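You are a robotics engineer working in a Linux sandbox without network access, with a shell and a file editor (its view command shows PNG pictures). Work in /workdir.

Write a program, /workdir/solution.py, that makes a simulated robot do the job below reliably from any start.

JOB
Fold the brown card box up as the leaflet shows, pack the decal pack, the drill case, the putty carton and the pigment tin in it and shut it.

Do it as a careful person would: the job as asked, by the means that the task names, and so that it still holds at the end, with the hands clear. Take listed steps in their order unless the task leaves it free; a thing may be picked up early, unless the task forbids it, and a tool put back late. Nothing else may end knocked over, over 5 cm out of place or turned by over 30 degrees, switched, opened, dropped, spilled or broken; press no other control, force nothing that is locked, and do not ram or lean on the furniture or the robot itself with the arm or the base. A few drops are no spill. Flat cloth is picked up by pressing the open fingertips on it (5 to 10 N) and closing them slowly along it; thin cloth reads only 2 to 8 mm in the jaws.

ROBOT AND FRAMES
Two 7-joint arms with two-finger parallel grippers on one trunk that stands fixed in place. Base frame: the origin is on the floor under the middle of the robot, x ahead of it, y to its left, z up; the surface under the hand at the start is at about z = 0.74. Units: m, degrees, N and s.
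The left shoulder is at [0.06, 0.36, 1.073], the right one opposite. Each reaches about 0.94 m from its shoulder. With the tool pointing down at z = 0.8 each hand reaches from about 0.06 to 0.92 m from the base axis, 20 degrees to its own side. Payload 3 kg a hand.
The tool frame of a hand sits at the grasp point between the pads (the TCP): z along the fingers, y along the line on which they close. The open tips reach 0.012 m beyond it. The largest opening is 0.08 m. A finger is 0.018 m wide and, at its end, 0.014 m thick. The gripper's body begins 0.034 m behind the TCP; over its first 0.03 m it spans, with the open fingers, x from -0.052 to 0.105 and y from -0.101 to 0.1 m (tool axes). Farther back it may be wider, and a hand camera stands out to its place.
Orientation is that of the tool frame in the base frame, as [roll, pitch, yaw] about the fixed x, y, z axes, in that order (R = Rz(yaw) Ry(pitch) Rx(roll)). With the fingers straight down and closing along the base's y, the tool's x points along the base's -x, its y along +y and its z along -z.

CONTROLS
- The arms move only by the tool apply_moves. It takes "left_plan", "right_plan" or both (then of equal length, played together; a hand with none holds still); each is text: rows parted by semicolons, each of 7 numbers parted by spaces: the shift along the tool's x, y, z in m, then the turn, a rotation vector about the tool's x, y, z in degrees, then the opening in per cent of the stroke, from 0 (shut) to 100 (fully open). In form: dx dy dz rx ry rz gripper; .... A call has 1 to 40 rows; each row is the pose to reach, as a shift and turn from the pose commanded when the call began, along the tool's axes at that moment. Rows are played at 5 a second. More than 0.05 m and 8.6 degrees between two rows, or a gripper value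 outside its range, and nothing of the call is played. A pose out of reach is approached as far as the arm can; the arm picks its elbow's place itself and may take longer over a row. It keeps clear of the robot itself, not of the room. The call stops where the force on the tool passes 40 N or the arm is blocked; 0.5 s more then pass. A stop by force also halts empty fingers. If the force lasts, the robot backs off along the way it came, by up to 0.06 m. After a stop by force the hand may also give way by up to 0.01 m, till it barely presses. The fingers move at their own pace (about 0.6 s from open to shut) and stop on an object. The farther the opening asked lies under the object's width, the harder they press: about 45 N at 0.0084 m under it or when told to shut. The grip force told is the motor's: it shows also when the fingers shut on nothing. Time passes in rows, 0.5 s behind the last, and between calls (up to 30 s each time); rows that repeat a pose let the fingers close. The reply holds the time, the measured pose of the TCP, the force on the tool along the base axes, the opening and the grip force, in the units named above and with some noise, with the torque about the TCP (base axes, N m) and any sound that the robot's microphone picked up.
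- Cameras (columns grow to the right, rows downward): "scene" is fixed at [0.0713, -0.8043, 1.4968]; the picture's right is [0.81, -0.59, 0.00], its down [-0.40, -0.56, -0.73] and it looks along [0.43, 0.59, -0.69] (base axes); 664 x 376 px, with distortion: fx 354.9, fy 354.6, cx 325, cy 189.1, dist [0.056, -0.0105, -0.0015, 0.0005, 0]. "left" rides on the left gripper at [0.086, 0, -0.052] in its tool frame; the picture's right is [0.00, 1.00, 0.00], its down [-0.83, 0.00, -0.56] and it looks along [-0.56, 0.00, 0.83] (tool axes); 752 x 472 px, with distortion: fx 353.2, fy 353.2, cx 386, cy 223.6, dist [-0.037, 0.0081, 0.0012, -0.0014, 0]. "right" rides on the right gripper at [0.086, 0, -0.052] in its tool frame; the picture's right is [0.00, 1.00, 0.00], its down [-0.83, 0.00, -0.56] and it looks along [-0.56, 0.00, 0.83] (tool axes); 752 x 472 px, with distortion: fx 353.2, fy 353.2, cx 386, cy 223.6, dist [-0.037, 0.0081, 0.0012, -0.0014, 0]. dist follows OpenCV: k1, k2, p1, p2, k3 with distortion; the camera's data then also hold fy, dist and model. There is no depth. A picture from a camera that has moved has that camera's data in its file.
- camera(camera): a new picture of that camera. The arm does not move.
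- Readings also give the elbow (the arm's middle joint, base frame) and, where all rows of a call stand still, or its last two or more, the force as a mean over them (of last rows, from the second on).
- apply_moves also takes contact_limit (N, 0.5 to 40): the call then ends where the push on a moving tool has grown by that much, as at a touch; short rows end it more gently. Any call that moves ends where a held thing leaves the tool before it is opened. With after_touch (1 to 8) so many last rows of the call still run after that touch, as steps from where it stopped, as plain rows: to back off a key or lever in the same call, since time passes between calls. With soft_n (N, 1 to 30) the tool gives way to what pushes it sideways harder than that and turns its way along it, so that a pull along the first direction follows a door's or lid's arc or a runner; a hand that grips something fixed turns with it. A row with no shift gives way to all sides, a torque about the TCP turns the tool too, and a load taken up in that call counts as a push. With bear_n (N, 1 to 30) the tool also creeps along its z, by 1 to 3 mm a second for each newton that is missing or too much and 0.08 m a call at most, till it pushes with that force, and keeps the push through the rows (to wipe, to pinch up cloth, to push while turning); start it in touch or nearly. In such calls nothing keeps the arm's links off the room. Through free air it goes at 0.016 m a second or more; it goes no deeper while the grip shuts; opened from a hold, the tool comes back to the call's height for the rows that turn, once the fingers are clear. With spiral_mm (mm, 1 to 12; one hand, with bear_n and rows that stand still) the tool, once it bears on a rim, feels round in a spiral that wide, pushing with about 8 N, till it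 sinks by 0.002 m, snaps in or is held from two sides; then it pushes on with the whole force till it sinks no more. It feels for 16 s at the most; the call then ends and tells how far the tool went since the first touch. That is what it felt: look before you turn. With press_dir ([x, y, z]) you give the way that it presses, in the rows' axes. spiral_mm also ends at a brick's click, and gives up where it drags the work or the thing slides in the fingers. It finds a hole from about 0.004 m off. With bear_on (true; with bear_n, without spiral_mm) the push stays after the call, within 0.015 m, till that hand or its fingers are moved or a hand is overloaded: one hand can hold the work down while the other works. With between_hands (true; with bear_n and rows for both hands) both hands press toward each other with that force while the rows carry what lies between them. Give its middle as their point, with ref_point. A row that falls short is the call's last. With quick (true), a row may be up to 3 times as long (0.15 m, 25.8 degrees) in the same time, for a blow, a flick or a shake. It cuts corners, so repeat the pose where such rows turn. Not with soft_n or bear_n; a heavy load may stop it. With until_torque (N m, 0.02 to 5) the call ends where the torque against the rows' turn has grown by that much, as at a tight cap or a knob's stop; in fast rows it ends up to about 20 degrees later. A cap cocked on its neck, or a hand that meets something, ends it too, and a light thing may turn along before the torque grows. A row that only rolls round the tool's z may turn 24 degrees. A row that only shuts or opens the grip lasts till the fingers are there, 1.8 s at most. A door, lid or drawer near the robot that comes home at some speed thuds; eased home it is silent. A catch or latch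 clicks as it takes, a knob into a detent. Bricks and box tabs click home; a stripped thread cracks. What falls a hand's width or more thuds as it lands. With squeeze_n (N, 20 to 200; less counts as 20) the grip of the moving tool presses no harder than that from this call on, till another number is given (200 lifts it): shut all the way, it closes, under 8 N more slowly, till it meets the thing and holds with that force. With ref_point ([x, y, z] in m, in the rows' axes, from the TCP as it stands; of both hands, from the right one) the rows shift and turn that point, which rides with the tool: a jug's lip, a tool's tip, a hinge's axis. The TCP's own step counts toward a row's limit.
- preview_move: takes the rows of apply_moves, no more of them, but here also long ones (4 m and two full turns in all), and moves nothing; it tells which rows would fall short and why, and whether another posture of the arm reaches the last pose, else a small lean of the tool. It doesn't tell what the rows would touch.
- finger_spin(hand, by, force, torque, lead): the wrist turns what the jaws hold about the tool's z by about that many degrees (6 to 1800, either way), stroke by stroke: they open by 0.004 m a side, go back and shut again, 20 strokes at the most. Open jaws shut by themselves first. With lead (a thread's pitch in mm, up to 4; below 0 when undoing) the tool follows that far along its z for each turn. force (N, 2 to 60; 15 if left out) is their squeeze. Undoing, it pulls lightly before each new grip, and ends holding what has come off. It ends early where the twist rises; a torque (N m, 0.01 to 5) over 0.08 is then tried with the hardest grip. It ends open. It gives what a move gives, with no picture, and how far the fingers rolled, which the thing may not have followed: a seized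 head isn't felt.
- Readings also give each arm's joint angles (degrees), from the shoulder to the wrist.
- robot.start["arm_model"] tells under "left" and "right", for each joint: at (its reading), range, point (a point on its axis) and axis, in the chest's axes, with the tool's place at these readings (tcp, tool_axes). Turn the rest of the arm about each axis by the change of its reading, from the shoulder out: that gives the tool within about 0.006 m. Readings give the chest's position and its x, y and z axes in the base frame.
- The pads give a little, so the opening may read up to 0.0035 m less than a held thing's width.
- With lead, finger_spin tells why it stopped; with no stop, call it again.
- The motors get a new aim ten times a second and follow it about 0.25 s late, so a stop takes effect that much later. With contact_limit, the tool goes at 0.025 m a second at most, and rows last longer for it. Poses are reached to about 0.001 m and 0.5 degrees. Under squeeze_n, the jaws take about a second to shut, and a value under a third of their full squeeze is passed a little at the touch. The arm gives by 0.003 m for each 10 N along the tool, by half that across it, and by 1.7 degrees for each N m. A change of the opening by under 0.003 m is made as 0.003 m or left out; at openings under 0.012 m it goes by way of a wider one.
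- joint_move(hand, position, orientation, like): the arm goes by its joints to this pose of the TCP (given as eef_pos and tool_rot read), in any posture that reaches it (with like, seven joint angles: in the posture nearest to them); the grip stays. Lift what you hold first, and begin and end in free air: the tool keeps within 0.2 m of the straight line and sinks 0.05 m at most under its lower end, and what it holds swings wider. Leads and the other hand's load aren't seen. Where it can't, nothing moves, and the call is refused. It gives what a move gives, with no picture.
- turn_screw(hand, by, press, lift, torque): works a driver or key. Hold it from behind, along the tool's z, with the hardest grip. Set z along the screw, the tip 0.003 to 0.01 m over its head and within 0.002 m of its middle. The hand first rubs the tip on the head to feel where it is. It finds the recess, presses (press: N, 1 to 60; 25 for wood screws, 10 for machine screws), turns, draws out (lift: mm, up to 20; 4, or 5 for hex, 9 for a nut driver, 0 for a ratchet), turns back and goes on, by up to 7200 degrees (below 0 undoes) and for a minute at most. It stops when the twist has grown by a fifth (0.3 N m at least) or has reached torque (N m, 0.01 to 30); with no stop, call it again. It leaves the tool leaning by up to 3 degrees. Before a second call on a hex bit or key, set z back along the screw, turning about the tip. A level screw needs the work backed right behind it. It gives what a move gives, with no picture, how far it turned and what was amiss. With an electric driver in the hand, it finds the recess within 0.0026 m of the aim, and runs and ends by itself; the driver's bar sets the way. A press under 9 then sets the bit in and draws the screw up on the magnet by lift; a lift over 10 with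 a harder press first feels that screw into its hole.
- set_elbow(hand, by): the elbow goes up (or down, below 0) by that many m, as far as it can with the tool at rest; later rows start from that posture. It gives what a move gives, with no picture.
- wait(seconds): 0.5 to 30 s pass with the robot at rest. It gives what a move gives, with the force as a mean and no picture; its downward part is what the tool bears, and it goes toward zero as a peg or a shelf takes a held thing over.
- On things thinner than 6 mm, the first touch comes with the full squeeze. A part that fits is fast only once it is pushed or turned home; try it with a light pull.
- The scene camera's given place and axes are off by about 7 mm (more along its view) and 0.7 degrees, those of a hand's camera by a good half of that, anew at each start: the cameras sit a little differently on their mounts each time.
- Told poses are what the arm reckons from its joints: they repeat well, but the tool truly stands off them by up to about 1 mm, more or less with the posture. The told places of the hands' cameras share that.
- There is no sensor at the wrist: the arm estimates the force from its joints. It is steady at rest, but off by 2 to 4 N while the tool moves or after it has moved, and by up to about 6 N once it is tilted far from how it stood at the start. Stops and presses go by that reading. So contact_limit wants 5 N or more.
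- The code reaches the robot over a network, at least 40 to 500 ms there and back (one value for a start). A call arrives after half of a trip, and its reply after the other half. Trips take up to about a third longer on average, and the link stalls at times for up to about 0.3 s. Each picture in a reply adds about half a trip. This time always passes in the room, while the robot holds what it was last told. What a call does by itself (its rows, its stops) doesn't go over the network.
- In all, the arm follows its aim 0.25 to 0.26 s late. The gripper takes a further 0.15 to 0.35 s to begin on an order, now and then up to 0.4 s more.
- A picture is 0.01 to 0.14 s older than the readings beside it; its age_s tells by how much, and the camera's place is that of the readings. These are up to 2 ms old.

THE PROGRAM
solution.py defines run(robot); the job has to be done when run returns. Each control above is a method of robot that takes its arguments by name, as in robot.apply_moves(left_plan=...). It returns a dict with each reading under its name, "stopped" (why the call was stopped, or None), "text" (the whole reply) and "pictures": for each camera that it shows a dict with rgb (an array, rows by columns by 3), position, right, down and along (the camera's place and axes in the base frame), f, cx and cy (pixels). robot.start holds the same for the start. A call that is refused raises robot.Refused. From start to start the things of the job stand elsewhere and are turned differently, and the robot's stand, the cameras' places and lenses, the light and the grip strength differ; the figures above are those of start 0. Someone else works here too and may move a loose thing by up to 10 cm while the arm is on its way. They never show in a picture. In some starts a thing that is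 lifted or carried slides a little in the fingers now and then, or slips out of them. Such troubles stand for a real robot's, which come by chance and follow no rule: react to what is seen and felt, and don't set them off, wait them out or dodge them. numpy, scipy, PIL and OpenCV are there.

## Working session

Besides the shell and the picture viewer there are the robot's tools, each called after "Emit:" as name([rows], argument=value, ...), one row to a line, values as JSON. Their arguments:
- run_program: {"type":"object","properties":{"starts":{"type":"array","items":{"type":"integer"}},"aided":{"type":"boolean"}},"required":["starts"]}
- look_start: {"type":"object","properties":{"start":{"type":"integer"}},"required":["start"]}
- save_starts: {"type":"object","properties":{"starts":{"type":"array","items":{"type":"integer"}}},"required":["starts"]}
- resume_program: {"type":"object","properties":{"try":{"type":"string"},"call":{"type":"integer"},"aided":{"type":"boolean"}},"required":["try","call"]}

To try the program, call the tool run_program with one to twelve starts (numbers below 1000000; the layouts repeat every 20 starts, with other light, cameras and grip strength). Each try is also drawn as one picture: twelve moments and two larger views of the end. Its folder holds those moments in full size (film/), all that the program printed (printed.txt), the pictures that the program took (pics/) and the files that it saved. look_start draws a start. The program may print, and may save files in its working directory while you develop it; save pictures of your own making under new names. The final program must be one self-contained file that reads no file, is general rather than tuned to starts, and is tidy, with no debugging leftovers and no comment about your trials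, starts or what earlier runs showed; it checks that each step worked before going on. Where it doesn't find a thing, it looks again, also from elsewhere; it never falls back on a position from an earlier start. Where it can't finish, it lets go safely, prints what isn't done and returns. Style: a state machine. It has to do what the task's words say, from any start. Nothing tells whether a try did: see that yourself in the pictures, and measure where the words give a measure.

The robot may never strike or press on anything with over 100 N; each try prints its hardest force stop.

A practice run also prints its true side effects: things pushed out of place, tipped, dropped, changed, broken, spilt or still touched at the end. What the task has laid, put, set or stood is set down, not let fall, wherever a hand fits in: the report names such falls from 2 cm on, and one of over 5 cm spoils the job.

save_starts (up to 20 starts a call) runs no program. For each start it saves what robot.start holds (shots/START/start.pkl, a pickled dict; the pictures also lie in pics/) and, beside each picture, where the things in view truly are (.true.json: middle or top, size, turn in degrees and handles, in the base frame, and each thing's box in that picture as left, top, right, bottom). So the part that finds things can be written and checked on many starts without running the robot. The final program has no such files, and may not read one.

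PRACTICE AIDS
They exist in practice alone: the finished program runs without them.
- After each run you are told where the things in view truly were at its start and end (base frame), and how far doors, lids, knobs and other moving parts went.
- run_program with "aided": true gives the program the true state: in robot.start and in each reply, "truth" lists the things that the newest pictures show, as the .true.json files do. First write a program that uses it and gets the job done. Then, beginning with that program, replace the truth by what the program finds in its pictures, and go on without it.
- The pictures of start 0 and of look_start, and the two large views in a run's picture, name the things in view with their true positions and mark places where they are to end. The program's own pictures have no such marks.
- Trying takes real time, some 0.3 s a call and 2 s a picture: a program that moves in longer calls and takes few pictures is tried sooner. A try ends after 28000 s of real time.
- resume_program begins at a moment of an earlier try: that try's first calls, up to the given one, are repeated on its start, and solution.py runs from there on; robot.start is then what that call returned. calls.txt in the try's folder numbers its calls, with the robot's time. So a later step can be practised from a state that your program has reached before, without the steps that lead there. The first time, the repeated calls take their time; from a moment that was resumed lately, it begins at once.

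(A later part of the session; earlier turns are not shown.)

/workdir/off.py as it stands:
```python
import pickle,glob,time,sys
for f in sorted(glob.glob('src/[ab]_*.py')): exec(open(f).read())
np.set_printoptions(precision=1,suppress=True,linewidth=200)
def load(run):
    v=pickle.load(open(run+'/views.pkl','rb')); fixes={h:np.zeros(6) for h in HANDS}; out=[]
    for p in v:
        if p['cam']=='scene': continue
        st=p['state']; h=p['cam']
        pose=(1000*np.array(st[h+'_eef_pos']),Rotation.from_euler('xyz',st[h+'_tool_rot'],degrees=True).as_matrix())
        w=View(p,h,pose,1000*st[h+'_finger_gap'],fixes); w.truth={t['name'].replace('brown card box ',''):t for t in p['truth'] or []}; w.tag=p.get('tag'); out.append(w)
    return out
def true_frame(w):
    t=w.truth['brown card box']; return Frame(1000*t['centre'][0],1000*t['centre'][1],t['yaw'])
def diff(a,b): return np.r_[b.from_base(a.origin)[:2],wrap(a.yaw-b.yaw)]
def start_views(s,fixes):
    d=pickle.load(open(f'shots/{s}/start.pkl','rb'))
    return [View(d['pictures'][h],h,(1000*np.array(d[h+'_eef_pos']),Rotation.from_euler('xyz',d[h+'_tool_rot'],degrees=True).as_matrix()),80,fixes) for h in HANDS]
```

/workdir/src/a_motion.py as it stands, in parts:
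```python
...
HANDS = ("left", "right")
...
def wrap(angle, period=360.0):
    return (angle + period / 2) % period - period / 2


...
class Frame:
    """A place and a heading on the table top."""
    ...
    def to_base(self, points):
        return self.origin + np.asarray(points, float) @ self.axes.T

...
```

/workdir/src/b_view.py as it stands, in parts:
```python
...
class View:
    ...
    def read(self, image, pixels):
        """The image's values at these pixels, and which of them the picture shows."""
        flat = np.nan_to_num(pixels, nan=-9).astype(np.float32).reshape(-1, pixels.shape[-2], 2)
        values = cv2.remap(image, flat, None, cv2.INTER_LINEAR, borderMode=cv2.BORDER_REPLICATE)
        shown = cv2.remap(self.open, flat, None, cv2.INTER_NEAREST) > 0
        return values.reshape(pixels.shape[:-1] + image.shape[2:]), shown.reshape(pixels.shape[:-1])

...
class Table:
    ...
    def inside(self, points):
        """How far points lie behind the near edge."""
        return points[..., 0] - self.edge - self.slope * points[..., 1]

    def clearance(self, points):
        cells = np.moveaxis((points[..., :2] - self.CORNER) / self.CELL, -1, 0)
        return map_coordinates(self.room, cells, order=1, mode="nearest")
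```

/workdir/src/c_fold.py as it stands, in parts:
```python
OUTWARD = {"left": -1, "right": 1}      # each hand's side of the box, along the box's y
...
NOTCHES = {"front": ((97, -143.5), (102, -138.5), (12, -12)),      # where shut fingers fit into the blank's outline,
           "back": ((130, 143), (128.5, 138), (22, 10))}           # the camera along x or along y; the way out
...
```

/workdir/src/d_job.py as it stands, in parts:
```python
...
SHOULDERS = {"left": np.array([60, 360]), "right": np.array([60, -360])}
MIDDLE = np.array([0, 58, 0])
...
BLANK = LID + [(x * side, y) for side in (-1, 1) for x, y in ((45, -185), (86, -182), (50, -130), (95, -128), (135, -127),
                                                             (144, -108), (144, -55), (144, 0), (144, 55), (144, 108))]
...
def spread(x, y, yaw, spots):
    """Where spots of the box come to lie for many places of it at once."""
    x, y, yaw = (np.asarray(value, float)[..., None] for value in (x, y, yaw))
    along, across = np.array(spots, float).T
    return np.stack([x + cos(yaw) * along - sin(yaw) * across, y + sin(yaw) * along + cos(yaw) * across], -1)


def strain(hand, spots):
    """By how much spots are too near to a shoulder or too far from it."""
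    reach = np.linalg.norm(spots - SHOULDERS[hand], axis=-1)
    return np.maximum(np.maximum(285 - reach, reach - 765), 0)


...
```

```bash
cd /workdir && cat src/c_fold.py
```

```text
OUTWARD = {"left": -1, "right": 1}      # each hand's side of the box, along the box's y
HOLD_AT = {"left": -145, "right": 160}  # where each hand holds the flat card down
NOTCHES = {"front": ((97, -143.5), (102, -138.5), (12, -12)),      # where shut fingers fit into the blank's outline,
           "back": ((130, 143), (128.5, 138), (22, 10))}           # the camera along x or along y; the way out


class Folder:
    """The hand movements that fold the card. All places are in the frame of the box."""

    def __init__(self, arms):
        self.arms = arms
        self.move = arms.move
        self.box = None

    # Holding and sliding the flat card

    def hover(self, hand, height=70, **how):
        out = OUTWARD[hand]
        return self.box.way((0, HOLD_AT[hand], height), (0, out), (0, out * 15), (0, out * 9), gap=80, **how)

    def hold(self, hand, force=24):
        """Sets both open fingertips on the card and bears on it."""
        idle, height = self.arms.force(hand)[2], 3 - 0.38 * force
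        self.move(**{hand: [self.hover(hand, z, step=step) for z, step in ((22, 45), (6, 8), (2, 1.4), (height, 3))]})
        for _ in range(3):
            missing = force - (self.arms.force(hand)[2] - idle)
            if abs(missing) < 4:
                return
            height -= np.clip(0.38 * missing, -4, 3)
            self.move(**{hand: [self.hover(hand, height, step=1.5)]})
        raise Trouble("the %s hand does not bear on the card" % hand)

    def let_go(self, hand, height=70):
        rise = height - self.box.from_base(self.arms.aim[hand][0])[2] + 12
        return [self.arms.shifted(hand, (0, 0, 16), step=8), self.arms.shifted(hand, (0, 0, max(rise, 16)))]

    def slide(self, path, cage):
        """Shuts the blank in between two fingertips, each in a notch of its outline, and takes it through these frames."""
        facing = np.radians(90 * round((180 - path[len(path) // 2].yaw) / 90))
        camera = np.round((np.cos(facing), np.sin(facing)))

        def at(hand, frame, height, loose=0, **how):
            side, (along_x, along_y, away) = cage[hand][0], NOTCHES[cage[hand][1]]
            x, y = np.add(along_x if camera[0] else along_y, np.multiply(away, loose))
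            return frame.way((side * x, y, height), camera, gap=0, **how)

        self.move(**{hand: [at(hand, self.box, 130, 1)] for hand in HANDS})
        self.move(**{hand: [at(hand, self.box, 20, 1), at(hand, self.box, 5, 1, step=8),
                            at(hand, self.box, 1.2, 1, step=2), at(hand, self.box, 1.2, 0.6),
                            at(hand, self.box, 1.2, 0.25), at(hand, self.box, 1.2)]
                     + [at(hand, frame, 1.2) for frame in path + path[-1:]] for hand in HANDS})
        self.box = path[-1]
        self.move(**{hand: [at(hand, self.box, 4, 0.3), at(hand, self.box, 30, 0.6), at(hand, self.box, 110, 0.6)]
                     for hand in HANDS})

    # Getting a flat panel up by its edge

    def pad(self, crease, out, camera):
        """A function that gives the way with the outer pad's lower edge at (s, z) from a crease."""
        crease, out = np.array(crease, float), np.array(out, float)

        def at(s, z, lean=2.2, gap=80, **how):
            return self.box.way((*(crease + s * out), z), camera, lean * out, gap / 2 * out, gap=gap, **how)
        return at

    def meet_edge(self, hand, at, length):
        """Feels for the table beside a flat panel, then for the panel's edge, and corrects the box's place by it.

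        Gives the height at which the pad is just clear of the table.
        """
        def pad_off(s, z):
            (point, axes), way = self.arms.pose(hand), at(s, z)
            edge = np.array([0, 40 * np.sign(out @ axes[:, 1]), 12])
            return point + axes @ edge - way.point - way.axes @ edge

        out, s = unit(at(1, 0).point - at(0, 0).point), length - 3.5
        self.move(**{hand: [at(length + 8, 85), at(length + 8, 16), at(length + 8, 3, step=7), at(length + 8, -1, step=1.4)]})
        clear = pad_off(length + 8, 0)[2] + 0.2
        self.note('table %.1f' % clear)
        if clear > 2.6:
            raise Trouble("the pad came down on the card")
        self.move(**{hand: [at(length + 8, clear), at(s, clear, step=2.4)]})
        while pad_off(s, clear) @ out < 1.6:
            s -= 3
            if s < length - 13:
                raise Trouble("the pad met no edge")
            self.move(**{hand: [at(s, clear, step=2.4)]})
        self.note('edge shift %.1f back %.1f' % (pad_off(length, clear) @ out, pad_off(s, clear) @ out))
        self.box = Frame(*(self.box.origin + (pad_off(length - 0.5, clear) @ out) * out)[:2], self.box.yaw)
        return clear

    def raise_edge(self, hand, at, length):
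        """Holds the card down with the inner finger and lifts the panel by its edge, till it keeps a bend."""
        low = self.meet_edge(hand, at, length) - 4.4
        ways = [at(length - 3.5, low, 0.5, step=1.5), at(length - 4.5, low, 0.5, 76.5, rest=2)]
        for angle, gap in ((2, 76.5), (5, 73), (8, 73), (12, 69.5), (16, 69.5), (20, 66), (25, 66), (30, 66), (35, 66)):
            height = length * sin(angle)
            lean = 0.5 - np.degrees(np.arcsin(height / (gap + 14)))
            ways.append(at(length * cos(angle) - 4.5, low + height + angle / 20, lean, gap))
        self.move(**{hand: ways})
        self.note('raised')
        self.move(**{hand: [at(length * cos(35) - 3, height + 3, lean + 6, 66), at(length - 2, height + 3, lean + 14, 66),
                            at(length + 6, height - 4, 2.2), at(length + 6, 4, step=14)]})
        self.note('loose')

    @staticmethod
    def swing(at, length, angle):
        """The way of a pad that has pushed a panel up to this angle."""
        inner = length - 14
        if angle <= 90:
            height = max(4, min(length * sin(angle) - 7, inner + 1.5))
            return at(length * cos(angle) + 1.5 * sin(angle) - np.interp(angle, (15, 25, 60), (4, 5.5, 3)), height)
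        return at(inner * cos(angle) - 1.5 * sin(angle), max(7.5, 1.5 + inner * sin(angle) + 2.5 * cos(angle)))

    # The leaflet's steps 2 to 5: the tray

    def side_wall(self, side):
        """Folds a side wall far over, so that it springs back to upright."""
        at = self.pad((side * 91.5, -25), (side, 0), (0, 1))
        self.raise_edge("right", at, 53)
        self.move(right=[at(52, 4)] + [self.swing(at, 53, a) for a in (15, 23, 32, 41, 50, 60, 70, 80, 90, 102, 114, 125)]
                  + [at(-29, 30), at(-35, 23), at(-38, 15)])
        self.arms.wait(4.5)
        self.note('held')
        self.move(right=[at(-30, 30), at(-12, 42), at(16, 42), at(16, 80)])

    def ear(self, hand, side):
        """Sweeps an ear round with the inner finger and pinches it toward its side wall."""
        end = OUTWARD[hand]

        def at(x, y, z, gap, **how):
            return self.box.way((side * x, end * y, z), (0, end), gap=gap, **how)

        def on_ear(angle, z, off=1.5, **how):
            out = np.array([side * cos(min(angle + 8, 90)), end * sin(min(angle + 8, 90))])
            corner = (side * (91.5 - 46 * sin(angle) + off * cos(angle)), end * (68.3 + 46 * cos(angle) + off * sin(angle)), z)
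            return self.box.way(corner, out, out * np.interp(angle, (50, 90), (5, 0)),
                                14 * side * end * np.array([-out[1], out[0]]) - 9 * out, gap=0, **how)

        ways = [on_ear(0, 80, 17), on_ear(0, 15, 15), on_ear(0, 15, step=7)]
        ways += [on_ear(angle, np.interp(angle, (50, 90), (15, 20))) for angle in np.linspace(8.2, 90, 11)]
        ways += [at(78, 82, 20, 0), at(84, 82, 20, 48, rest=3), at(84, 70, 20, 48, step=6), at(78, 68, 20, 40, rest=1),
                 at(78, 50, 20, 40, step=9), at(78, 42, 20, 40, step=8), at(82, 40, 20, 15), at(87, 40, 20, 15)]
        self.move(**{hand: ways})
        self.arms.wait(3)
        self.note('pinched')
        self.move(**{hand: [at(85, 40, 20, 34), at(79, 40, 20, 34, rest=1), at(79, 40, 80, 34, step=20)]})

    def front(self, s, z, gap, lean=0, off=0, **how):
        """The left hand's way with a spot of its fingertips s outside the front crease; lean and off count outward."""
        return self.box.way((0, -71.5 - s, z), (1, 0), (0, -lean), (0, -off), gap=gap, **how)

    def front_wall(self):
        """Lifts the inner wall, grips it, swings the front wall up by it and rolls it over once."""
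        at, way = self.pad((0, -71.5), (0, -1), (1, 0)), self.front
        self.raise_edge("left", self.pad((0, -128), (0, -1), (1, 0)), 54)
        self.move(left=[at(*p) for p in ((109, 4), (104, 5), (102, 10), (99.5, 18), (95, 29), (88.5, 41), (80, 53), (68, 62), (56, 64))]
                  + [at(57, 45, step=10), at(61, 21, step=10)]
                  + [way(63, 20, gap, 0, gap / 2) for gap in (64, 48, 32, 16)] + [way(55.5, 19, 0, rest=3)])
        self.note('gripped')
        if not 1.0 < self.arms.gap("left") < 6:
            raise Trouble("the inner wall is not in the fingers")
        arc = [way(56.5 * cos(a + 6) - 10.5 * sin(a / 2), 1.5 + 56.5 * sin(a + 6) + 10.5 * cos(a / 2), 0, -a / 2)
               for a in (8, 18, 30, 42, 54, 64)]
        self.move(left=arc)
        self.move(left=[Way(arc[-1].point, arc[-1].axes, 50, rest=2), way(10, 72, 50, 0, 25)]
                  + [way(s, z, 50, 0, 25, step=step) for s, z, step in
                     ((-5, 76, 10), (-19, 73, 10), (-26, 65, 8), (-28, 55, 8), (-27, 48, 8))])
        self.arms.wait(2.5)
        self.note('rolled')
        self.move(left=[way(s, z, 50, 0, 25, step=15) for s, z in ((-25, 70), (-10, 95), (40, 115))])

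    def inner_wall(self):
        """Rolls the inner wall down inside, pinches it to the front wall and presses its tabs home."""
        way = self.front
        self.move(left=[way(72, 115, 46), way(72, 84, 46)]
                  + [way(s, z, 46, step=14) for s, z in ((38, 85), (13, 79), (-4, 68))]
                  + [way(-11, 56, 46, step=8), way(-16, 44, 52, step=7), way(-16, 32, 54, step=7),
                     way(-14, 22, 50, step=5), way(-10, 14, 42, step=5, rest=2)])
        self.note('down')
        self.move(left=[way(-10, 14, 0), way(-6, 14, 0, step=2), way(-3.6, 14, 0, rest=3)], squeeze_n=200)
        self.note('shut')
        clicks = self.arms.heard.count("click")
        self.move(left=[way(-3.6, 14, 0, rest=4), way(-3.6, 10, 0, step=1)], squeeze_n=20)
        for height in (7, 5.5, 4, 2.5):
            clicks += self.arms.heard.count("click")
            self.note('more')
            if clicks >= 2 or self.arms.force("left")[2] > 31:
                break
            self.move(left=[way(-3.6, height, 0, step=1)])
        self.move(left=[way(-3.6, 12, 0, step=3), way(-3.6, 12, 30, rest=3), way(-3.6, 90, 30)])
        return clicks

    # Steps 6 and 7: the lid

    def tray(self, pitch=0, **how):
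        """The left hand's way that holds the front wall, the tray tipped forward on its front edge."""
        return self.front(1.5 - 5.1 * cos(pitch) + 36 * sin(pitch), 5.1 * sin(pitch) + 36 * cos(pitch), 0, pitch, **how)

    def shift_tray(self, place):
        self.box = place
        self.move(left=[self.tray(step=12)])

    def grip_tray(self):
        self.move(left=[self.front(-3.6, 90, 36), self.front(-3.6, 36, 36, step=20), self.tray(rest=1)], squeeze_n=60)
        self.note('tray')
        if not 6 < self.arms.gap("left") < 13:
            raise Trouble("the front wall is not in the fingers")

    def lid_panel(self, crease, out, camera, flat):
        """Folds a wing or the flap: the outer finger gets under it, then the inner one holds the lid down.

        flat: it is pressed flat and so stays upright; else it keeps the spring that holds the lid shut.
        """
        crease, out = np.array(crease, float), np.array(out, float)

        def at(gap, lean, z=-3 if flat else 4.5, **how):
            return self.box.way((*(crease - 60 * out), z), camera, -lean * out, -(gap / 2 + 14) * out, gap=gap, **how)

        def hook(s, z, lean=20, **how):
            return self.box.way((*(crease + s * out), z), camera, lean * out, 40 * out, gap=80, **how)

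        def top(s, z, lean, **how):
            return self.box.way((*(crease + s * out), z), camera, -lean * out, 13 * out, gap=26, **how)

        self.move(left=[self.tray(8, step=2)], right=[hook(50, 100), hook(50, 25), hook(50, 7, step=7), hook(29, 7, step=8)])
        self.move(left=[self.tray(0, step=1.2)], right=[hook(31, 5.5, 14), hook(33, 4, 7), hook(34, 3, 1), at(80, 1, step=3)])
        over = [at(gap, np.interp(gap, (26, 34, 42, 50, 60, 72), (22, 23, 20, 14, 7, 2))) for gap in np.linspace(76.4, 26, 15)]
        if flat:
            self.move(right=over + [top(-22, 15, 14), top(-24, 12, 7), top(-28, 1, 2, step=3)])
            self.arms.wait(3)
            self.note('held')
            self.move(right=[top(-26, 20, 2, step=7), top(-20, 70, 0, step=14)])
        else:
            self.move(right=over[:9] + [at(44, 18.5, rest=2)])
            self.note('held')
            self.move(right=[at(54, 11), at(66, 5), at(78, 2, rest=1), at(78, 0, 70, step=16)])

    def wing(self, side):
        self.lid_panel((side * 87, 215), (side, 0), (0, 1), flat=True)

    def flap(self):
        self.lid_panel((0, 257), (0, 1), (1, 0), flat=False)

    def behind(self, y, z, lean=45, **how):
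        """The right hand's way that leans out behind the lid, the lower edge of its fingertips at (y, z)."""
        return self.box.way((0, y, z), (0, 1), (0, lean), (0, -9), gap=30, **how)

    @staticmethod
    def lid_spot(wall, lid, reach, off):
        """The spot reach along the lid and off its middle plane, for the angles of the back wall and the lid."""
        whole = wall + lid
        return (0, 71.5 + 53.5 * cos(wall) + reach * cos(whole) + off * sin(whole),
                1.5 + 53.5 * sin(wall) + reach * sin(whole) - off * cos(whole))

    def back_wall(self):
        """Tips the tray, gets under the lid and pushes the back wall upright."""
        def on_lid(wall, lid, reach):
            spot = self.lid_spot(wall, lid, reach, 1.5 + 9 * abs(sin(wall + lid + 45)))
            return self.box.way(spot, (0, 1), (0, 45), gap=30, step=20)

        self.move(right=[self.behind(300, 120, 20), self.behind(300, 70)])
        self.move(left=[self.tray(20, step=2.5)])
        self.move(right=[self.behind(208, 70, step=25)])
        self.move(left=[self.tray(0, step=2.5)])
        self.move(right=[on_lid(*pose) for pose in ((31, 19, 100), (42, 28, 100), (52, 36, 100), (60, 30, 65),
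                                                    (70, 24, 35), (80, 20, 15), (91, 18, 8))])
        self.arms.wait(3)
        self.note('held')
        self.move(right=[self.behind(y, z, step=20) for y, z in ((110, 62), (150, 65), (230, 90))] + [self.behind(310, 120)])

    def free_tray(self):
        self.move(left=[self.front(-3.6, 36, 36, rest=2), self.front(-3.6, 110, 36)])

    # Step 8: shutting

    def astride(self, wall, lid, reach, lean=45, **how):
        """The right hand's way with its front finger on the lid's outer face and its rear finger behind the back wall."""
        spot = self.lid_spot(wall, lid, reach, 1.5 + 7 * abs(sin(wall + lid + lean)))
        return self.box.way(spot, (1, 0), (0, lean), (0, -47), gap=80, **how)

    def ahead(self, y, z, off=0, **how):
        """The left hand's way that leans out over the front wall, its fingertips at (y, z)."""
        return self.box.way((0, y, z), (0, -1), (0, -38), (0, off), gap=50, **how)

    def on_flap(self, lid, flap, **how):
        _, y, z = self.lid_spot(90, lid, 132, 0)
        whole = 90 + lid + flap
        return self.ahead(y + 23 * cos(whole) + 1.5 * sin(whole), z + 23 * sin(whole) - 1.5 * cos(whole), 9, **how)

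    def shut(self):
        """The right hand brings the lid over and backs the box; the left one steadies it, then tucks the flap in."""
        ahead, astride = self.ahead, self.astride
        self.move(left=[ahead(-80, 110), ahead(-72, 72), ahead(-72, 59, step=5), ahead(-71, 49, step=2)],
                  right=[astride(34, 0, 210), astride(34, 0, 122), astride(38, 0, 122)])
        self.note('steady')
        self.move(right=[astride(*pose, step=20) for pose in ((45, 2, 118), (60, 6, 108), (75, 10, 96), (84, 20, 85),
                                                              (86, 35, 76), (87, 45, 72))])
        self.note('132')
        self.move(left=[ahead(-73, 59, step=4), ahead(-115, 62, step=16), ahead(-130, 150, step=30)])
        self.move(right=[astride(90, 60, 70, step=10)])
        self.note('150')
        self.move(left=[ahead(-76, 145), self.on_flap(60, 55, step=8)] + [self.on_flap(60, a) for a in (66, 77, 88, 98, 106, 112)])
        self.note('bent')
        self.move(left=[self.on_flap(lid, flap) for lid, flap in ((63, 112), (66, 112), (69, 112), (71, 110), (73, 110))],
                  right=[astride(90, *pose) for pose in ((63, 70.5, 43), (66, 71, 41), (69, 72, 38), (71, 72.5, 36), (73, 73, 35))])
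        self.note('lowered')
        self.move(left=[ahead(-73, 68, step=3), ahead(-97, 72, step=10), ahead(-120, 110)])
        self.move(right=[astride(90, *pose, step=4) for pose in ((80, 78, 27), (92.5, 82, 16))])
        self.arms.wait(2)
        self.note('shut')
        self.move(right=[self.arms.shifted("right", (0, 3, 10), step=3), self.arms.shifted("right", (0, 10, 90), step=25)])

    def note(self, tag):
        self.arms.robot.show(tag, self.arms, self.box)
```

```bash
cd /workdir && cat src/d_job.py src/dev.py e20.py t7.py
```

```text
BASE = Frame(0, 0, 0)
SHOULDERS = {"left": np.array([60, 360]), "right": np.array([60, -360])}
MIDDLE = np.array([0, 58, 0])
LID = [(x * side, y) for side in (-1, 1) for x, y in ((92, -72), (92, 0), (92, 72), (132, 185), (132, 236), (70, 302))] + [
    (0, y) for y in range(-72, 303, 62)]
BLANK = LID + [(x * side, y) for side in (-1, 1) for x, y in ((45, -185), (86, -182), (50, -130), (95, -128), (135, -127),
                                                             (144, -108), (144, -55), (144, 0), (144, 55), (144, 108))]
# For each stage: the spots of the box's frame that have to be free, and those where the wrists come.
NEEDS = {
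    "tray": (BLANK + [(-190, -45), (-190, -5), (-180, -100), (-180, 100), (0, -185), (0, -220), (-20, -245), (20, -245)],
             {"right": [(111, -25), (103, 100)], "left": [(-103, -100)]}),
    "near wing": (LID + [(x, -170) for x in (-90, 0, 90)], {"right": [(170, 215)], "left": [(0, -60)]}),
    "far wing": (LID + [(x, -170) for x in (-90, 0, 90)] + [(-200, 195), (-200, 235), (0, 380)],
                 {"right": [(0, 215)], "left": [(0, -20)]})}


def spread(x, y, yaw, spots):
    """Where spots of the box come to lie for many places of it at once."""
    x, y, yaw = (np.asarray(value, float)[..., None] for value in (x, y, yaw))
    along, across = np.array(spots, float).T
    return np.stack([x + cos(yaw) * along - sin(yaw) * across, y + sin(yaw) * along + cos(yaw) * across], -1)


def strain(hand, spots):
    """By how much spots are too near to a shoulder or too far from it."""
    reach = np.linalg.norm(spots - SHOULDERS[hand], axis=-1)
    return np.maximum(np.maximum(285 - reach, reach - 765), 0)


def work_place(table, box, stage):
    """The place for the box that leaves the hands room and is easy to reach; None where it lies well enough."""
    room, wrists = NEEDS[stage]

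    def cost(*place):
        tight = np.maximum(18 - table.clearance(spread(*place, room)).min(-1), 0)
        over = np.maximum(12 - table.inside(spread(*place, [(92, -72), (92, 72), (55, -150), (55, 170)])).min(-1), 0)
        reach = sum(strain(hand, spread(*place, wrists[hand])).max(-1) for hand in HANDS)
        x, y, yaw = place
        if stage == "tray":
            liking = ((x - 540) / 50) ** 2 + ((y + 100) / 50) ** 2
        else:
            liking = ((x - box.x) / 50) ** 2 + ((y - box.y) / 50) ** 2 + (wrap(yaw - box.yaw) / 10) ** 2
        return (tight ** 2 + over ** 2) / 10 + (reach / 8) ** 2 + liking + (wrap(yaw - 181) / 7) ** 2

    places = np.meshgrid(np.arange(340, 700, 5), np.arange(-380, 40, 10), np.arange(158, 206, 3))
    costs = cost(*places)
    if cost(box.x, box.y, box.yaw) < costs.min() + 3:
        return None
    return Frame(*(values.flat[costs.argmin()] for values in places))


def cage_strain(table, cage, poses):
    """How badly the hands can be in these notches: out of reach, on something that stands by, or under the other arm."""
    spots, total = {}, 0
    for hand, (side, name) in cage.items():
        spot, _, away = np.multiply(NOTCHES[name], (side, 1))
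        both = spread(*poses, [spot, spot + away])
        spots[hand] = both[:, 0]
        total = total + strain(hand, spots[hand]) + 4 * np.maximum(28 - table.clearance(both).min(1), 0)
    for hand, other in (HANDS, HANDS[::-1]):
        (x, y), (u, v) = (spots[hand] - SHOULDERS[hand]).T, (spots[other] - SHOULDERS[hand]).T
        total = total + np.maximum(170 - OUTWARD[hand] * (x * v - y * u) / np.hypot(x, y), 0)
    return total


def slide_plan(table, box, place):
    """Frames toward the new place on a bow that keeps the blank off the things around, and the notches to take it by.

    Where the arms cannot go all the way with one pair of notches, the frames end early.
    """
    cages = [{"left": (side, first), "right": (-side, second)}
             for side in (1, -1) for first, second in (("front", "back"), ("back", "front"))]
    first, last, best = box.to_base(MIDDLE)[:2], place.to_base(MIDDLE)[:2], None
    swing = wrap(place.yaw - box.yaw)
    for swing in [swing] + [swing - 360 * np.sign(swing)] * int(abs(swing) > 150):
        for bow in product(range(-120, 121, 20), repeat=2):
            length = np.linalg.norm(last - first) + 4 * np.linalg.norm(bow) + 3.3 * abs(swing)
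            steps = np.linspace(0, 1, int(length / 22) + 3)
            yaws = box.yaw + swing * steps
            middles = first + np.outer(steps, last - first) + np.outer(4 * steps * (1 - steps), bow)
            poses = *(middles - spread(0, 0, yaws, [MIDDLE[:2]])[:, 0]).T, yaws
            tight = np.maximum(15 - table.clearance(spread(*poses, BLANK)).min(1), 0)
            over = np.maximum(80 - table.inside(middles), 0)
            strains = [cage_strain(table, cage, poses) for cage in cages]
            cost = np.mean(tight ** 2 + over ** 2 + np.min(strains, 0) ** 2) + length / 20
            if best is None or cost < best[0]:
                best = cost, poses, np.array(strains)
    _, poses, strains = best
    runs = np.cumprod(strains < strains.min(0) + 15, axis=1).sum(1)
    choice = np.argmax(runs - strains.mean(1) / 1000)
    return [Frame(*pose) for pose in zip(*poses)][1:max(2, runs[choice])], cages[choice]


import pickle
np.set_printoptions(precision=1, suppress=True, linewidth=200)
SHORT = {'right side': 'S+', 'left side': 'S-', 'right back ear': 'eb+', 'left back ear': 'eb-', 'right front ear': 'ef+',
         'left front ear': 'ef-', 'front wall': 'F', 'wall top': 'T', 'inner wall': 'I', 'back wall': 'B', 'lid': 'L',
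         'right lid wing': 'w+', 'left lid wing': 'w-', 'lid flap': 'fl'}


class Spy:
    """Wraps the robot: logs replies, keeps the truth and the pictures."""

    def __init__(s, robot):
        s.robot, s.start, s.Refused, s.T, s.seen, s.pics, s.n = robot, robot.start, robot.Refused, {}, [], [], 0
        s.state, s.log, s.tag = {}, [], ''
        s.note(robot.start)
        for h in HANDS:
            if h in robot.start.get('pictures', {}): s.keep(robot.start, h)

    def note(s, r):
        s.seen = []
        for t in r.get('truth') or []:
            n = t['name'].replace('brown card box ', ''); s.T[n] = t; s.seen.append(n)
        if 'left_eef_pos' in r: s.state = {k: v for k, v in r.items() if k not in ('pictures', 'text', 'truth')}

    def keep(s, r, cam):
        p = dict(r['pictures'][cam]); p.update(cam=cam, state=s.state, truth=r.get('truth'), tag='%d %s' % (s.n, s.tag))
        s.pics.append(p)

    def say(s, *a): s.log.append(' '.join(map(str, a)))

    def __getattr__(s, name):
        def call(**a):
            r = getattr(s.robot, name)(**a); s.n += 1; s.note(r)
            if name == 'camera': s.keep(r, a['camera'])
            else:
                extra = [l[:130] for l in r['text'].split('\n') if l and not l.startswith(('time_s', 'left_', 'right_', 'chest', 'left joints', 'right joints'))
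                         and 'changed by as much' not in l and 'stops so far' not in l]
                if extra: s.say('   >>', s.n, extra)
            return r
        return call

    def save(s):
        pickle.dump(s.pics, open('views.pkl', 'wb')); open('log.txt', 'w').write('\n'.join(s.log) + '\n')

    def frame(s):
        t = s.T['brown card box']; f = Frame(1000 * t['centre'][0], 1000 * t['centre'][1], t['yaw'])
        P = np.array([f.from_base(1000 * np.array(s.T[n]['centre'])) for n in ('brown card box', 'lid', 'lid flap', 'back wall', 'front wall', 'wall top', 'inner wall') if n in s.seen] or [(0, 0, 0)])
        if np.ptp(P[:, 1]) < 90: return f
        k, c = np.polyfit(P[:, 1], P[:, 0], 1)
        return Frame(*f.to_base((c, 0, 0))[:2], f.yaw - np.clip(np.degrees(k), -.5, .5))

    def show(s, tag, arms, box, hands=HANDS):
        o = '#%d %.0fs %s' % (s.n, arms.reading['time_s'], tag)
        last = s.__dict__.setdefault('last', {})
        for h in hands:
            now = np.r_[arms.tip(h), arms.gap(h), arms.force(h) / 2]
            if h not in last or np.abs(now - last[h]).max() > 1.6:
                last[h] = now
                o += ' %s%s g%.0f F%s' % (h[0], box.from_base(arms.tip(h)).round(0).astype(int), arms.gap(h), (box.axes.T @ arms.force(h)).round(0).astype(int))
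        for n in SHORT:
            if n in s.seen and abs(s.T[n]['now'] - last.get(n, 0)) > 1.9:
                last[n] = s.T[n]['now']; o += ' %s=%.0f' % (SHORT[n], last[n])
        if 'brown card box' in s.seen:
            b = s.T['brown card box']; t = s.frame(); now = np.r_[box.from_base(t.origin)[:2], wrap(t.yaw - box.yaw)]
            if np.abs(now - last.get('box', 99)).max() > 1.1 or b['tilt'] > 2:
                last['box'] = now; o += ' | box %s %s' % (now, b['tilt'] or '')
        s.say(o.replace('   ', ' ').replace('  ', ' ').replace('[ ', '['))


ITEMS = {"decal pack": (66, 40, 16), "drill case": (58, 36, 17), "pigment tin": (39, 39, 18), "putty carton": (82, 26, 18)}
SLOTS = {"decal pack": (-40, -11, 0), "drill case": (42, -13, 0), "pigment tin": (39, 36, 90), "putty carton": (-26, 42, 0)}


class Dev:
    def __init__(s, robot):
        s.spy = s.robot = Spy(robot); s.arms = Arms(s.spy); s.f = Folder(s.arms)
        s.fixes = {hand: np.zeros(6) for hand in HANDS}

    def look(s, hand, tag=''):
        s.spy.tag = tag
        return View(s.robot.camera(camera=hand)["pictures"][hand], hand, s.arms.pose(hand), s.arms.gap(hand), s.fixes)

    def blank(s, box, views, earlier=(), reaches=(16, 8, 4)):
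        for reach in reaches:
            group = box, [(view, crease_marks(view, box, reach)) for view in views]
            frames, miss = fit(list(earlier) + [group], HANDS); box = frames[-1]
        s.spy.say('fit', len(miss), np.median(miss).round(2), s.fixes)
        return box, group[1]

    def main(s):
        arms, f, spy = s.arms, s.f, s.spy
        views = [View(s.robot.start["pictures"][h], h, arms.pose(h), 80, s.fixes) for h in HANDS]
        ways = {h: [arms.shifted(h, (0, 0, 1090 - arms.aim[h][0][2])), BASE.way((555, y, 460), (-1, 0), (34, 0), gap=80, rest=1)] for h, y in (('left', 170), ('right', -230))}
        arms.move(**ways); arms.settle(*HANDS)
        top = [s.look(h, 'survey') for h in HANDS]
        box, score = find_blank(top[1:]) if not MOCK else (spy.frame(), 1)
        spy.say('coarse', score)
        groups = [s.blank(box, top)] if not MOCK else [(box, 0)]
        f.box = box = groups[0][0]
        f.note('survey')
        if not MOCK:
            table = Table(top + views, box)
            for _ in range(4):
                place = work_place(table, f.box, 'tray')
                if place is None: break
                path, cage = slide_plan(table, f.box, place)
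                spy.say('place', place.x, place.y, place.yaw, 'edge', round(table.edge), 'room', table.clearance(spread(place.x, place.y, place.yaw, NEEDS['tray'][0])).min().round(),
                        'path', len(path), round(min(table.clearance(spread(p.x, p.y, p.yaw, BLANK)).min() for p in path)), 'to', np.round([path[-1].x, path[-1].y, path[-1].yaw]), cage)
                f.slide(path, cage); arms.settle(*HANDS)
                if abs(wrap(path[-1].yaw - place.yaw)) < 1: break
                arms.move(**{h: [BASE.way((480, y, 330), (-1, 0), (20, 0), gap=80, rest=1)] for h, y in (('left', 50), ('right', -280))})
                f.box = s.blank(f.box, [s.look(h, 'between') for h in HANDS])[0]; f.note('between')
        B = f.box
        arms.move(right=[B.way((30, 70, 200), (1, 0), (-22, 0), gap=80, rest=1)], left=[B.way((0, -165, 170), (0, -1), (0, -5), gap=80, rest=1)])
        close = [s.look(h, 'close') for h in HANDS]
        f.note('slid')
        if not MOCK: f.box = s.blank(B, close, groups)[0]
        f.note('close'); arms.settle(*HANDS)
        arms.move(left=[f.hover('left')], right=[B.way((0, 110, 200), (0, 1), (0, -18), gap=80, rest=1)])
        f.hold('left')
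        close.append(s.look('right', 'held'))
        if not MOCK: f.box = s.blank(f.box, close, groups, (8, 4))[0]
        f.note('held')
        if STOP == 'held': return
        def peek(hand, tag):
            s.look(hand, tag); f.note(tag)
            if 'brown card box' in spy.seen: f.box = spy.frame()
        def check(hand, tag):
            out = OUTWARD[hand]
            arms.move(**{hand: [f.box.way((0, out * 95, 150), (0, out), (0, -out * 10), gap=80, rest=1)]}); peek(hand, tag)
        for side in (1, -1): f.side_wall(side); peek('left', 'side')
        check('right', 'sides')
        if not MOCK and min(spy.T[n]['now'] for n in ('left side', 'right side')) < 70: raise Trouble('sides')
        for side in (-1, 1): f.ear('right', side); peek('left', 'ear')
        arms.move(right=[f.hover('right')]); f.hold('right')
        arms.move(left=f.let_go('left', 90)); peek('right', 'back ears')
        for side in (-1, 1): f.ear('left', side); peek('right', 'ear')
        check('left', 'front ears')
        if STOP == 'ears': return
        f.front_wall(); peek('right', 'front wall')
        if f.inner_wall() < 2 and not MOCK: raise Trouble('no click')
        peek('right', 'inner wall')
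        f.grip_tray()
        arms.move(right=f.let_go('right', 90))
        def check(tag): arms.move(right=[f.box.way((0, 250, 150), (0, 1), (0, -10), gap=80, rest=1)]); s.look('right', tag); f.note(tag)
        for side, stage in ((1, 'near wing'), (-1, 'far wing')):
            place = None if MOCK else work_place(table, f.box, stage)
            if place: spy.say(stage, place.x, place.y, place.yaw); f.shift_tray(place)
            f.wing(side)
        check('wings')
        f.flap()
        check('flap')
        f.back_wall()
        f.free_tray()
        def over_box(tag): arms.move(left=[f.box.way((0, -60, 190), (0, -1), (0, 5), gap=80, rest=1)]); peek('left', tag)
        over_box('back wall')
        arms.move(left=[f.box.way((0, -330, 260), (1, 0), gap=80, rest=1)], right=[f.astride(34, 0, 210)]); s.look('left', 'board')
        for name, size in ITEMS.items():
            def truth():
                t = spy.T[name]; return Frame(1000 * t['centre'][0], 1000 * t['centre'][1], 45 + (t['yaw'] - 45) % 180 if size[0] > size[1] else 135), 1000 * t['foot_top_z'][1] - TABLE
            item, top = truth(); gap = size[1] + 12
            arms.move(left=[item.way((0, 0, 125), (1, 0), gap=gap, rest=1)]); arms.settle('left'); s.look('left', name); item, top = truth()
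            arms.move(left=[item.way((0, 0, top + 15), (1, 0)), item.way((0, 0, top - 8), (1, 0), step=8), item.way((0, 0, top - 8), (1, 0), gap=0)], squeeze_n=30)
            f.note('grip ' + name)
            x, y, turned = SLOTS[name]
            at = lambda z, **how: f.box.way((x, y, z), (cos(turned), -sin(turned)), **how)
            low = 3 + size[2] - 8
            arms.move(left=[item.way((0, 0, 85), (1, 0), step=25), at(85, step=35), at(low + 12, step=20), at(low, step=4)], carrying=True)
            f.note('set')
            arms.move(left=[at(low, gap=size[1] + 7, rest=1), at(125, step=30)], squeeze_n=200)
            s.look('left', 'placed'); t = spy.T[name]
            spy.say(name, f.box.from_base(1000 * np.array(t['centre'])), wrap(t['yaw'] - f.box.yaw, 180), t['tilt'])
        over_box('packed')
        f.shut()
        arms.move(right=[f.box.way((0, 150, 220), (1, 0), gap=80, rest=1)])
        over_box('shut'); s.look('right', 'shut')


MOCK, STOP = 0, ''


def run(robot):
    d = Dev(robot)
    try: d.main()
    except Trouble as e: print(e); d.spy.say(e); d.f.note('trouble'); d.look('right', 'trouble'); d.look('left', 'trouble')
    finally: d.spy.save()
from off import *
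for f in ('src/c_fold.py','src/d_job.py'): exec(open(f).read())
for run in ['runs/055_start%d'%k for k in range(20,24)]+['runs/015_start%d'%k for k in (4,5,6,7,8,9)]:
    vs=load(run); k=int(run.split('start')[1])
    top=[v for v in vs if v.tag and 'survey' in v.tag] or vs[:2]
    st=[v for v in vs if v.tag and v.tag.startswith('0 ')] or start_views(k,vs[0].fixes)
    box=true_frame([v for v in top if v.hand=='right'][0]); table=Table(top+st,box); t=time.time()
    print(run,np.round([box.x,box.y,box.yaw]),'edge',round(table.edge))
    for stage in NEEDS:
        p=work_place(table,box,stage) or box
        room,w=NEEDS[stage]; P=(p.x,p.y,p.yaw)
        print('   ',stage,np.round(P),'room %.0f'%table.clearance(spread(*P,room)).min(),[np.linalg.norm(spread(*P,w[h])-SHOULDERS[h],axis=-1).round() for h in HANDS])
        while stage=='tray' and p is not box:
            path,cage=slide_plan(table,box,p); box=path[-1]
            print('       path',len(path),np.round([box.x,box.y,box.yaw]),cage,round(min(table.clearance(spread(q.x,q.y,q.yaw,BLANK)).min() for q in path)))
            if abs(wrap(box.yaw-p.yaw))<.01 and abs(box.x-p.x)+abs(box.y-p.y)<.1: break
        box=p
    print('   ',round(time.time()-t,1))
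```

```bash
cd /workdir && python - <<'E'
s=open('src/d_job.py').read()
i=s.index('def cage_strain')
s=s[:i]+'''def cage_cost(table, cage, poses):
    """For each pose, how badly the hands can be in these notches, and how badly they can come down beside them."""
    spots, being, coming = {}, 0, 0
    for hand, (side, name) in cage.items():
        spot, _, away = np.multiply(NOTCHES[name], (side, 1))
        both = spread(*poses, [spot, spot + away])
        spots[hand], room = both[:, 0], table.clearance(both)
        being = being + (strain(hand, spots[hand]) / 2) ** 2 + np.maximum(18 - room[:, 0], 0) ** 2
        coming = coming + np.maximum(27 - room.min(1), 0) ** 2
    for hand, other in (HANDS, HANDS[::-1]):
        (x, y), (u, v) = (spots[hand] - SHOULDERS[hand]).T, (spots[other] - SHOULDERS[hand]).T
        being = being + (np.maximum(170 - OUTWARD[hand] * (x * v - y * u) / np.hypot(x, y), 0) / 3) ** 2
    return being / 4, coming


def slide_plan(table, box, place):
    """Frames toward the new place on a bow that keeps the blank off the things around, and the notches to take it by.

    Where the hands have to change notches on the way, the frames end there.
    """
    cages = [{"left": (side, first), "right": (-side, second)}
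             for side in (1, -1) for first, second in (("front", "back"), ("back", "front"))]
    first, last, best = box.to_base(MIDDLE)[:2], place.to_base(MIDDLE)[:2], (np.inf,)
    swing = wrap(place.yaw - box.yaw)
    for swing in [swing] + [swing - 360 * np.sign(swing)] * int(abs(swing) > 150):
        for bow in product(range(-120, 121, 20), repeat=2):
            length = np.linalg.norm(last - first) + 3 * np.linalg.norm(bow) + 3.3 * abs(swing)
            steps = np.linspace(0, 1, int(length / 22) + 3)
            yaws = box.yaw + swing * steps
            middles = first + np.outer(steps, last - first) + np.outer(4 * steps * (1 - steps), bow)
            poses = *(middles - spread(0, 0, yaws, [MIDDLE[:2]])[:, 0]).T, yaws
            tight = np.maximum(15 - table.clearance(spread(*poses, BLANK)).min(1), 0)
            over = np.maximum(80 - table.inside(middles), 0)
            being, coming = np.moveaxis([cage_cost(table, cage, poses) for cage in cages], 1, 0)
            costs, ends = being[:, -1], np.full(len(cages), len(steps))
            for k in range(len(steps) - 2, -1, -1):
                change = (costs + coming[:, k]).min() + 60 if k else np.inf
                ends = np.where(change < costs, k + 1, ends)
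                costs = np.minimum(costs, change) + being[:, k]
            costs = costs + coming[:, 0] + np.sum(tight ** 2 + over ** 2) / 8 + length / 8
            if costs.min() < best[0]:
                best = costs.min(), [Frame(*pose) for pose in zip(*poses)][1:ends[costs.argmin()]], cages[costs.argmin()]
    return best[1:]
'''
open('src/d_job.py','w').write(s)
E
python t7.py; cat off.py; ls runs | tail -30
```

```text
runs/055_start20 [ 416. -226.  166.] edge 235
    tray [ 430 -280  185] room 15 [array([705.]), array([274., 278.])]
       path 13 [ 430. -280.  185.] {'left': (-1, 'front'), 'right': (1, 'back')} 9
    near wing [ 445 -290  185] room 73 [array([702.]), array([283.])]
    far wing [ 445 -290  182] room 18 [array([738.]), array([418.])]
    0.9
runs/055_start21 [ 464. -259. -153.] edge 276
    tray [ 485 -290  179] room 15 [array([765.]), array([329., 322.])]
       path 7 [ 485. -290. -181.] {'left': (-1, 'front'), 'right': (1, 'back')} 33
    near wing [ 485 -290  179] room 90 [array([728.]), array([289.])]
    far wing [ 485 -290  179] room 46 [array([760.]), array([445.])]
    0.8
runs/055_start22 [ 481. -178.  160.] edge 312
    tray [ 520 -170  182] room 20 [array([703.]), array([407., 371.])]
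       path 2 [ 500. -188.  164.] {'left': (1, 'front'), 'right': (-1, 'back')} 34
       path 6 [ 520. -170.  182.] {'left': (-1, 'front'), 'right': (1, 'back')} 39
    near wing [ 520 -170  182] room 49 [array([656.]), array([299.])]
    far wing [ 505 -170  182] room 18 [array([676.]), array([453.])]
    1.1
runs/055_start23 [ 437. -297.   -8.] edge 225
    tray [ 490 -180  179] room 17 [array([694.]), array([381., 335.])]
       path 15 [ 478. -261.   68.] {'left': (1, 'back'), 'right': (-1, 'front')} 16
       path 21 [ 487. -182.  165.] {'left': (1, 'front'), 'right': (-1, 'back')} 18
       path 4 [ 490. -180.  179.] {'left': (-1, 'front'), 'right': (1, 'back')} 16
    near wing [ 505 -180  182] room 43 [array([653.]), array([286.])]
    far wing [ 505 -180  182] room 24 [array([684.]), array([454.])]
    2.1
runs/015_start4 [ 448. -187.  165.] edge 285
    tray [ 445 -160  182] room 17 [array([639.]), array([351., 301.])]
       path 1 [ 461. -178.  167.] {'left': (1, 'front'), 'right': (-1, 'back')} 24
       path 7 [ 445. -160.  182.] {'left': (-1, 'front'), 'right': (1, 'back')} 18
    near wing [ 490 -170  185] room 43 [array([634.]), array([282.])]
    far wing [ 475 -170  182] room 19 [array([657.]), array([423.])]
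    1.1
runs/015_start5 [ 502. -159.  161.] edge 290
    tray [ 500 -210  179] room 17 [array([721.]), array([374., 339.])]
       path 2 [ 512. -187.  164.] {'left': (1, 'front'), 'right': (-1, 'back')} 21
       path 5 [ 500. -210.  179.] {'left': (-1, 'front'), 'right': (1, 'back')} 26
    near wing [ 500 -210  179] room 58 [array([674.]), array([273.])]
    far wing [ 500 -210  179] room 58 [array([705.]), array([441.])]
    1.1
runs/015_start6 [ 510. -171. -178.] edge 288
    tray [ 515 -230  185] room 18 [array([730.]), array([372., 362.])]
       path 5 [ 515. -230. -175.] {'left': (-1, 'front'), 'right': (1, 'back')} 26
    near wing [ 515 -230  185] room 84 [array([695.]), array([320.])]
    far wing [ 515 -230  185] room 29 [array([728.]), array([481.])]
    0.7
runs/015_start7 [ 478. -149. -168.] edge 290
    tray [ 480 -160  179] room 19 [array([673.]), array([384., 331.])]
       path 4 [ 480. -160. -181.] {'left': (-1, 'front'), 'right': (1, 'back')} 38
    near wing [ 505 -160  182] room 76 [array([639.]), array([283.])]
    far wing [ 505 -160  182] room 76 [array([669.]), array([453.])]
    0.8
runs/015_start8 [ 523. -211. -160.] edge 290
    tray [ 535 -190  182] room 19 [array([728.]), array([410., 381.])]
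       path 5 [ 535. -190. -178.] {'left': (-1, 'front'), 'right': (1, 'back')} 52
    near wing [ 535 -190  182] room 63 [array([681.]), array([317.])]
    far wing [ 535 -190  182] room 52 [array([711.]), array([485.])]
    0.9
runs/015_start9 [ 402.  -30. -156.] edge 245
    tray [ 450 -100  179] room 17 [array([613.]), array([401., 328.])]
       path 9 [ 450. -100. -181.] {'left': (-1, 'front'), 'right': (1, 'back')} 12
    near wing [485 -30 182] room 19 [array([536.]), array([284.])]
    far wing [435 -20 179] room 18 [array([520.]), array([392.])]
    0.9
import pickle,glob,time,sys
for f in sorted(glob.glob('src/[ab]_*.py')): exec(open(f).read())
np.set_printoptions(precision=1,suppress=True,linewidth=200)
def load(run):
    v=pickle.load(open(run+'/views.pkl','rb')); fixes={h:np.zeros(6) for h in HANDS}; out=[]
    for p in v:
        if p['cam']=='scene': continue
        st=p['state']; h=p['cam']
        pose=(1000*np.array(st[h+'_eef_pos']),Rotation.from_euler('xyz',st[h+'_tool_rot'],degrees=True).as_matrix())
        w=View(p,h,pose,1000*st[h+'_finger_gap'],fixes); w.truth={t['name'].replace('brown card box ',''):t for t in p['truth'] or []}; w.tag=p.get('tag'); out.append(w)
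    return out
def true_frame(w):
    t=w.truth['brown card box']; return Frame(1000*t['centre'][0],1000*t['centre'][1],t['yaw'])
def diff(a,b): return np.r_[b.from_base(a.origin)[:2],wrap(a.yaw-b.yaw)]
def start_views(s,fixes):
    d=pickle.load(open(f'shots/{s}/start.pkl','rb'))
    return [View(d['pictures'][h],h,(1000*np.array(d[h+'_eef_pos']),Rotation.from_euler('xyz',d[h+'_tool_rot'],degrees=True).as_matrix()),80,fixes) for h in HANDS]
041_start13
042_start13
043_start13
044_start13
045_start13
046_start13
047_start13
048_start13
049_start13
050_start13
051_start13
052_start13
053_start13
054_start13
055_start20
055_start21
055_start22
055_start23
056_start2
056_start4
056_start5
056_start6
057_start20
057_start21
057_start23
058_start21
059_start21
060_start21
061_start21
062_start21
```

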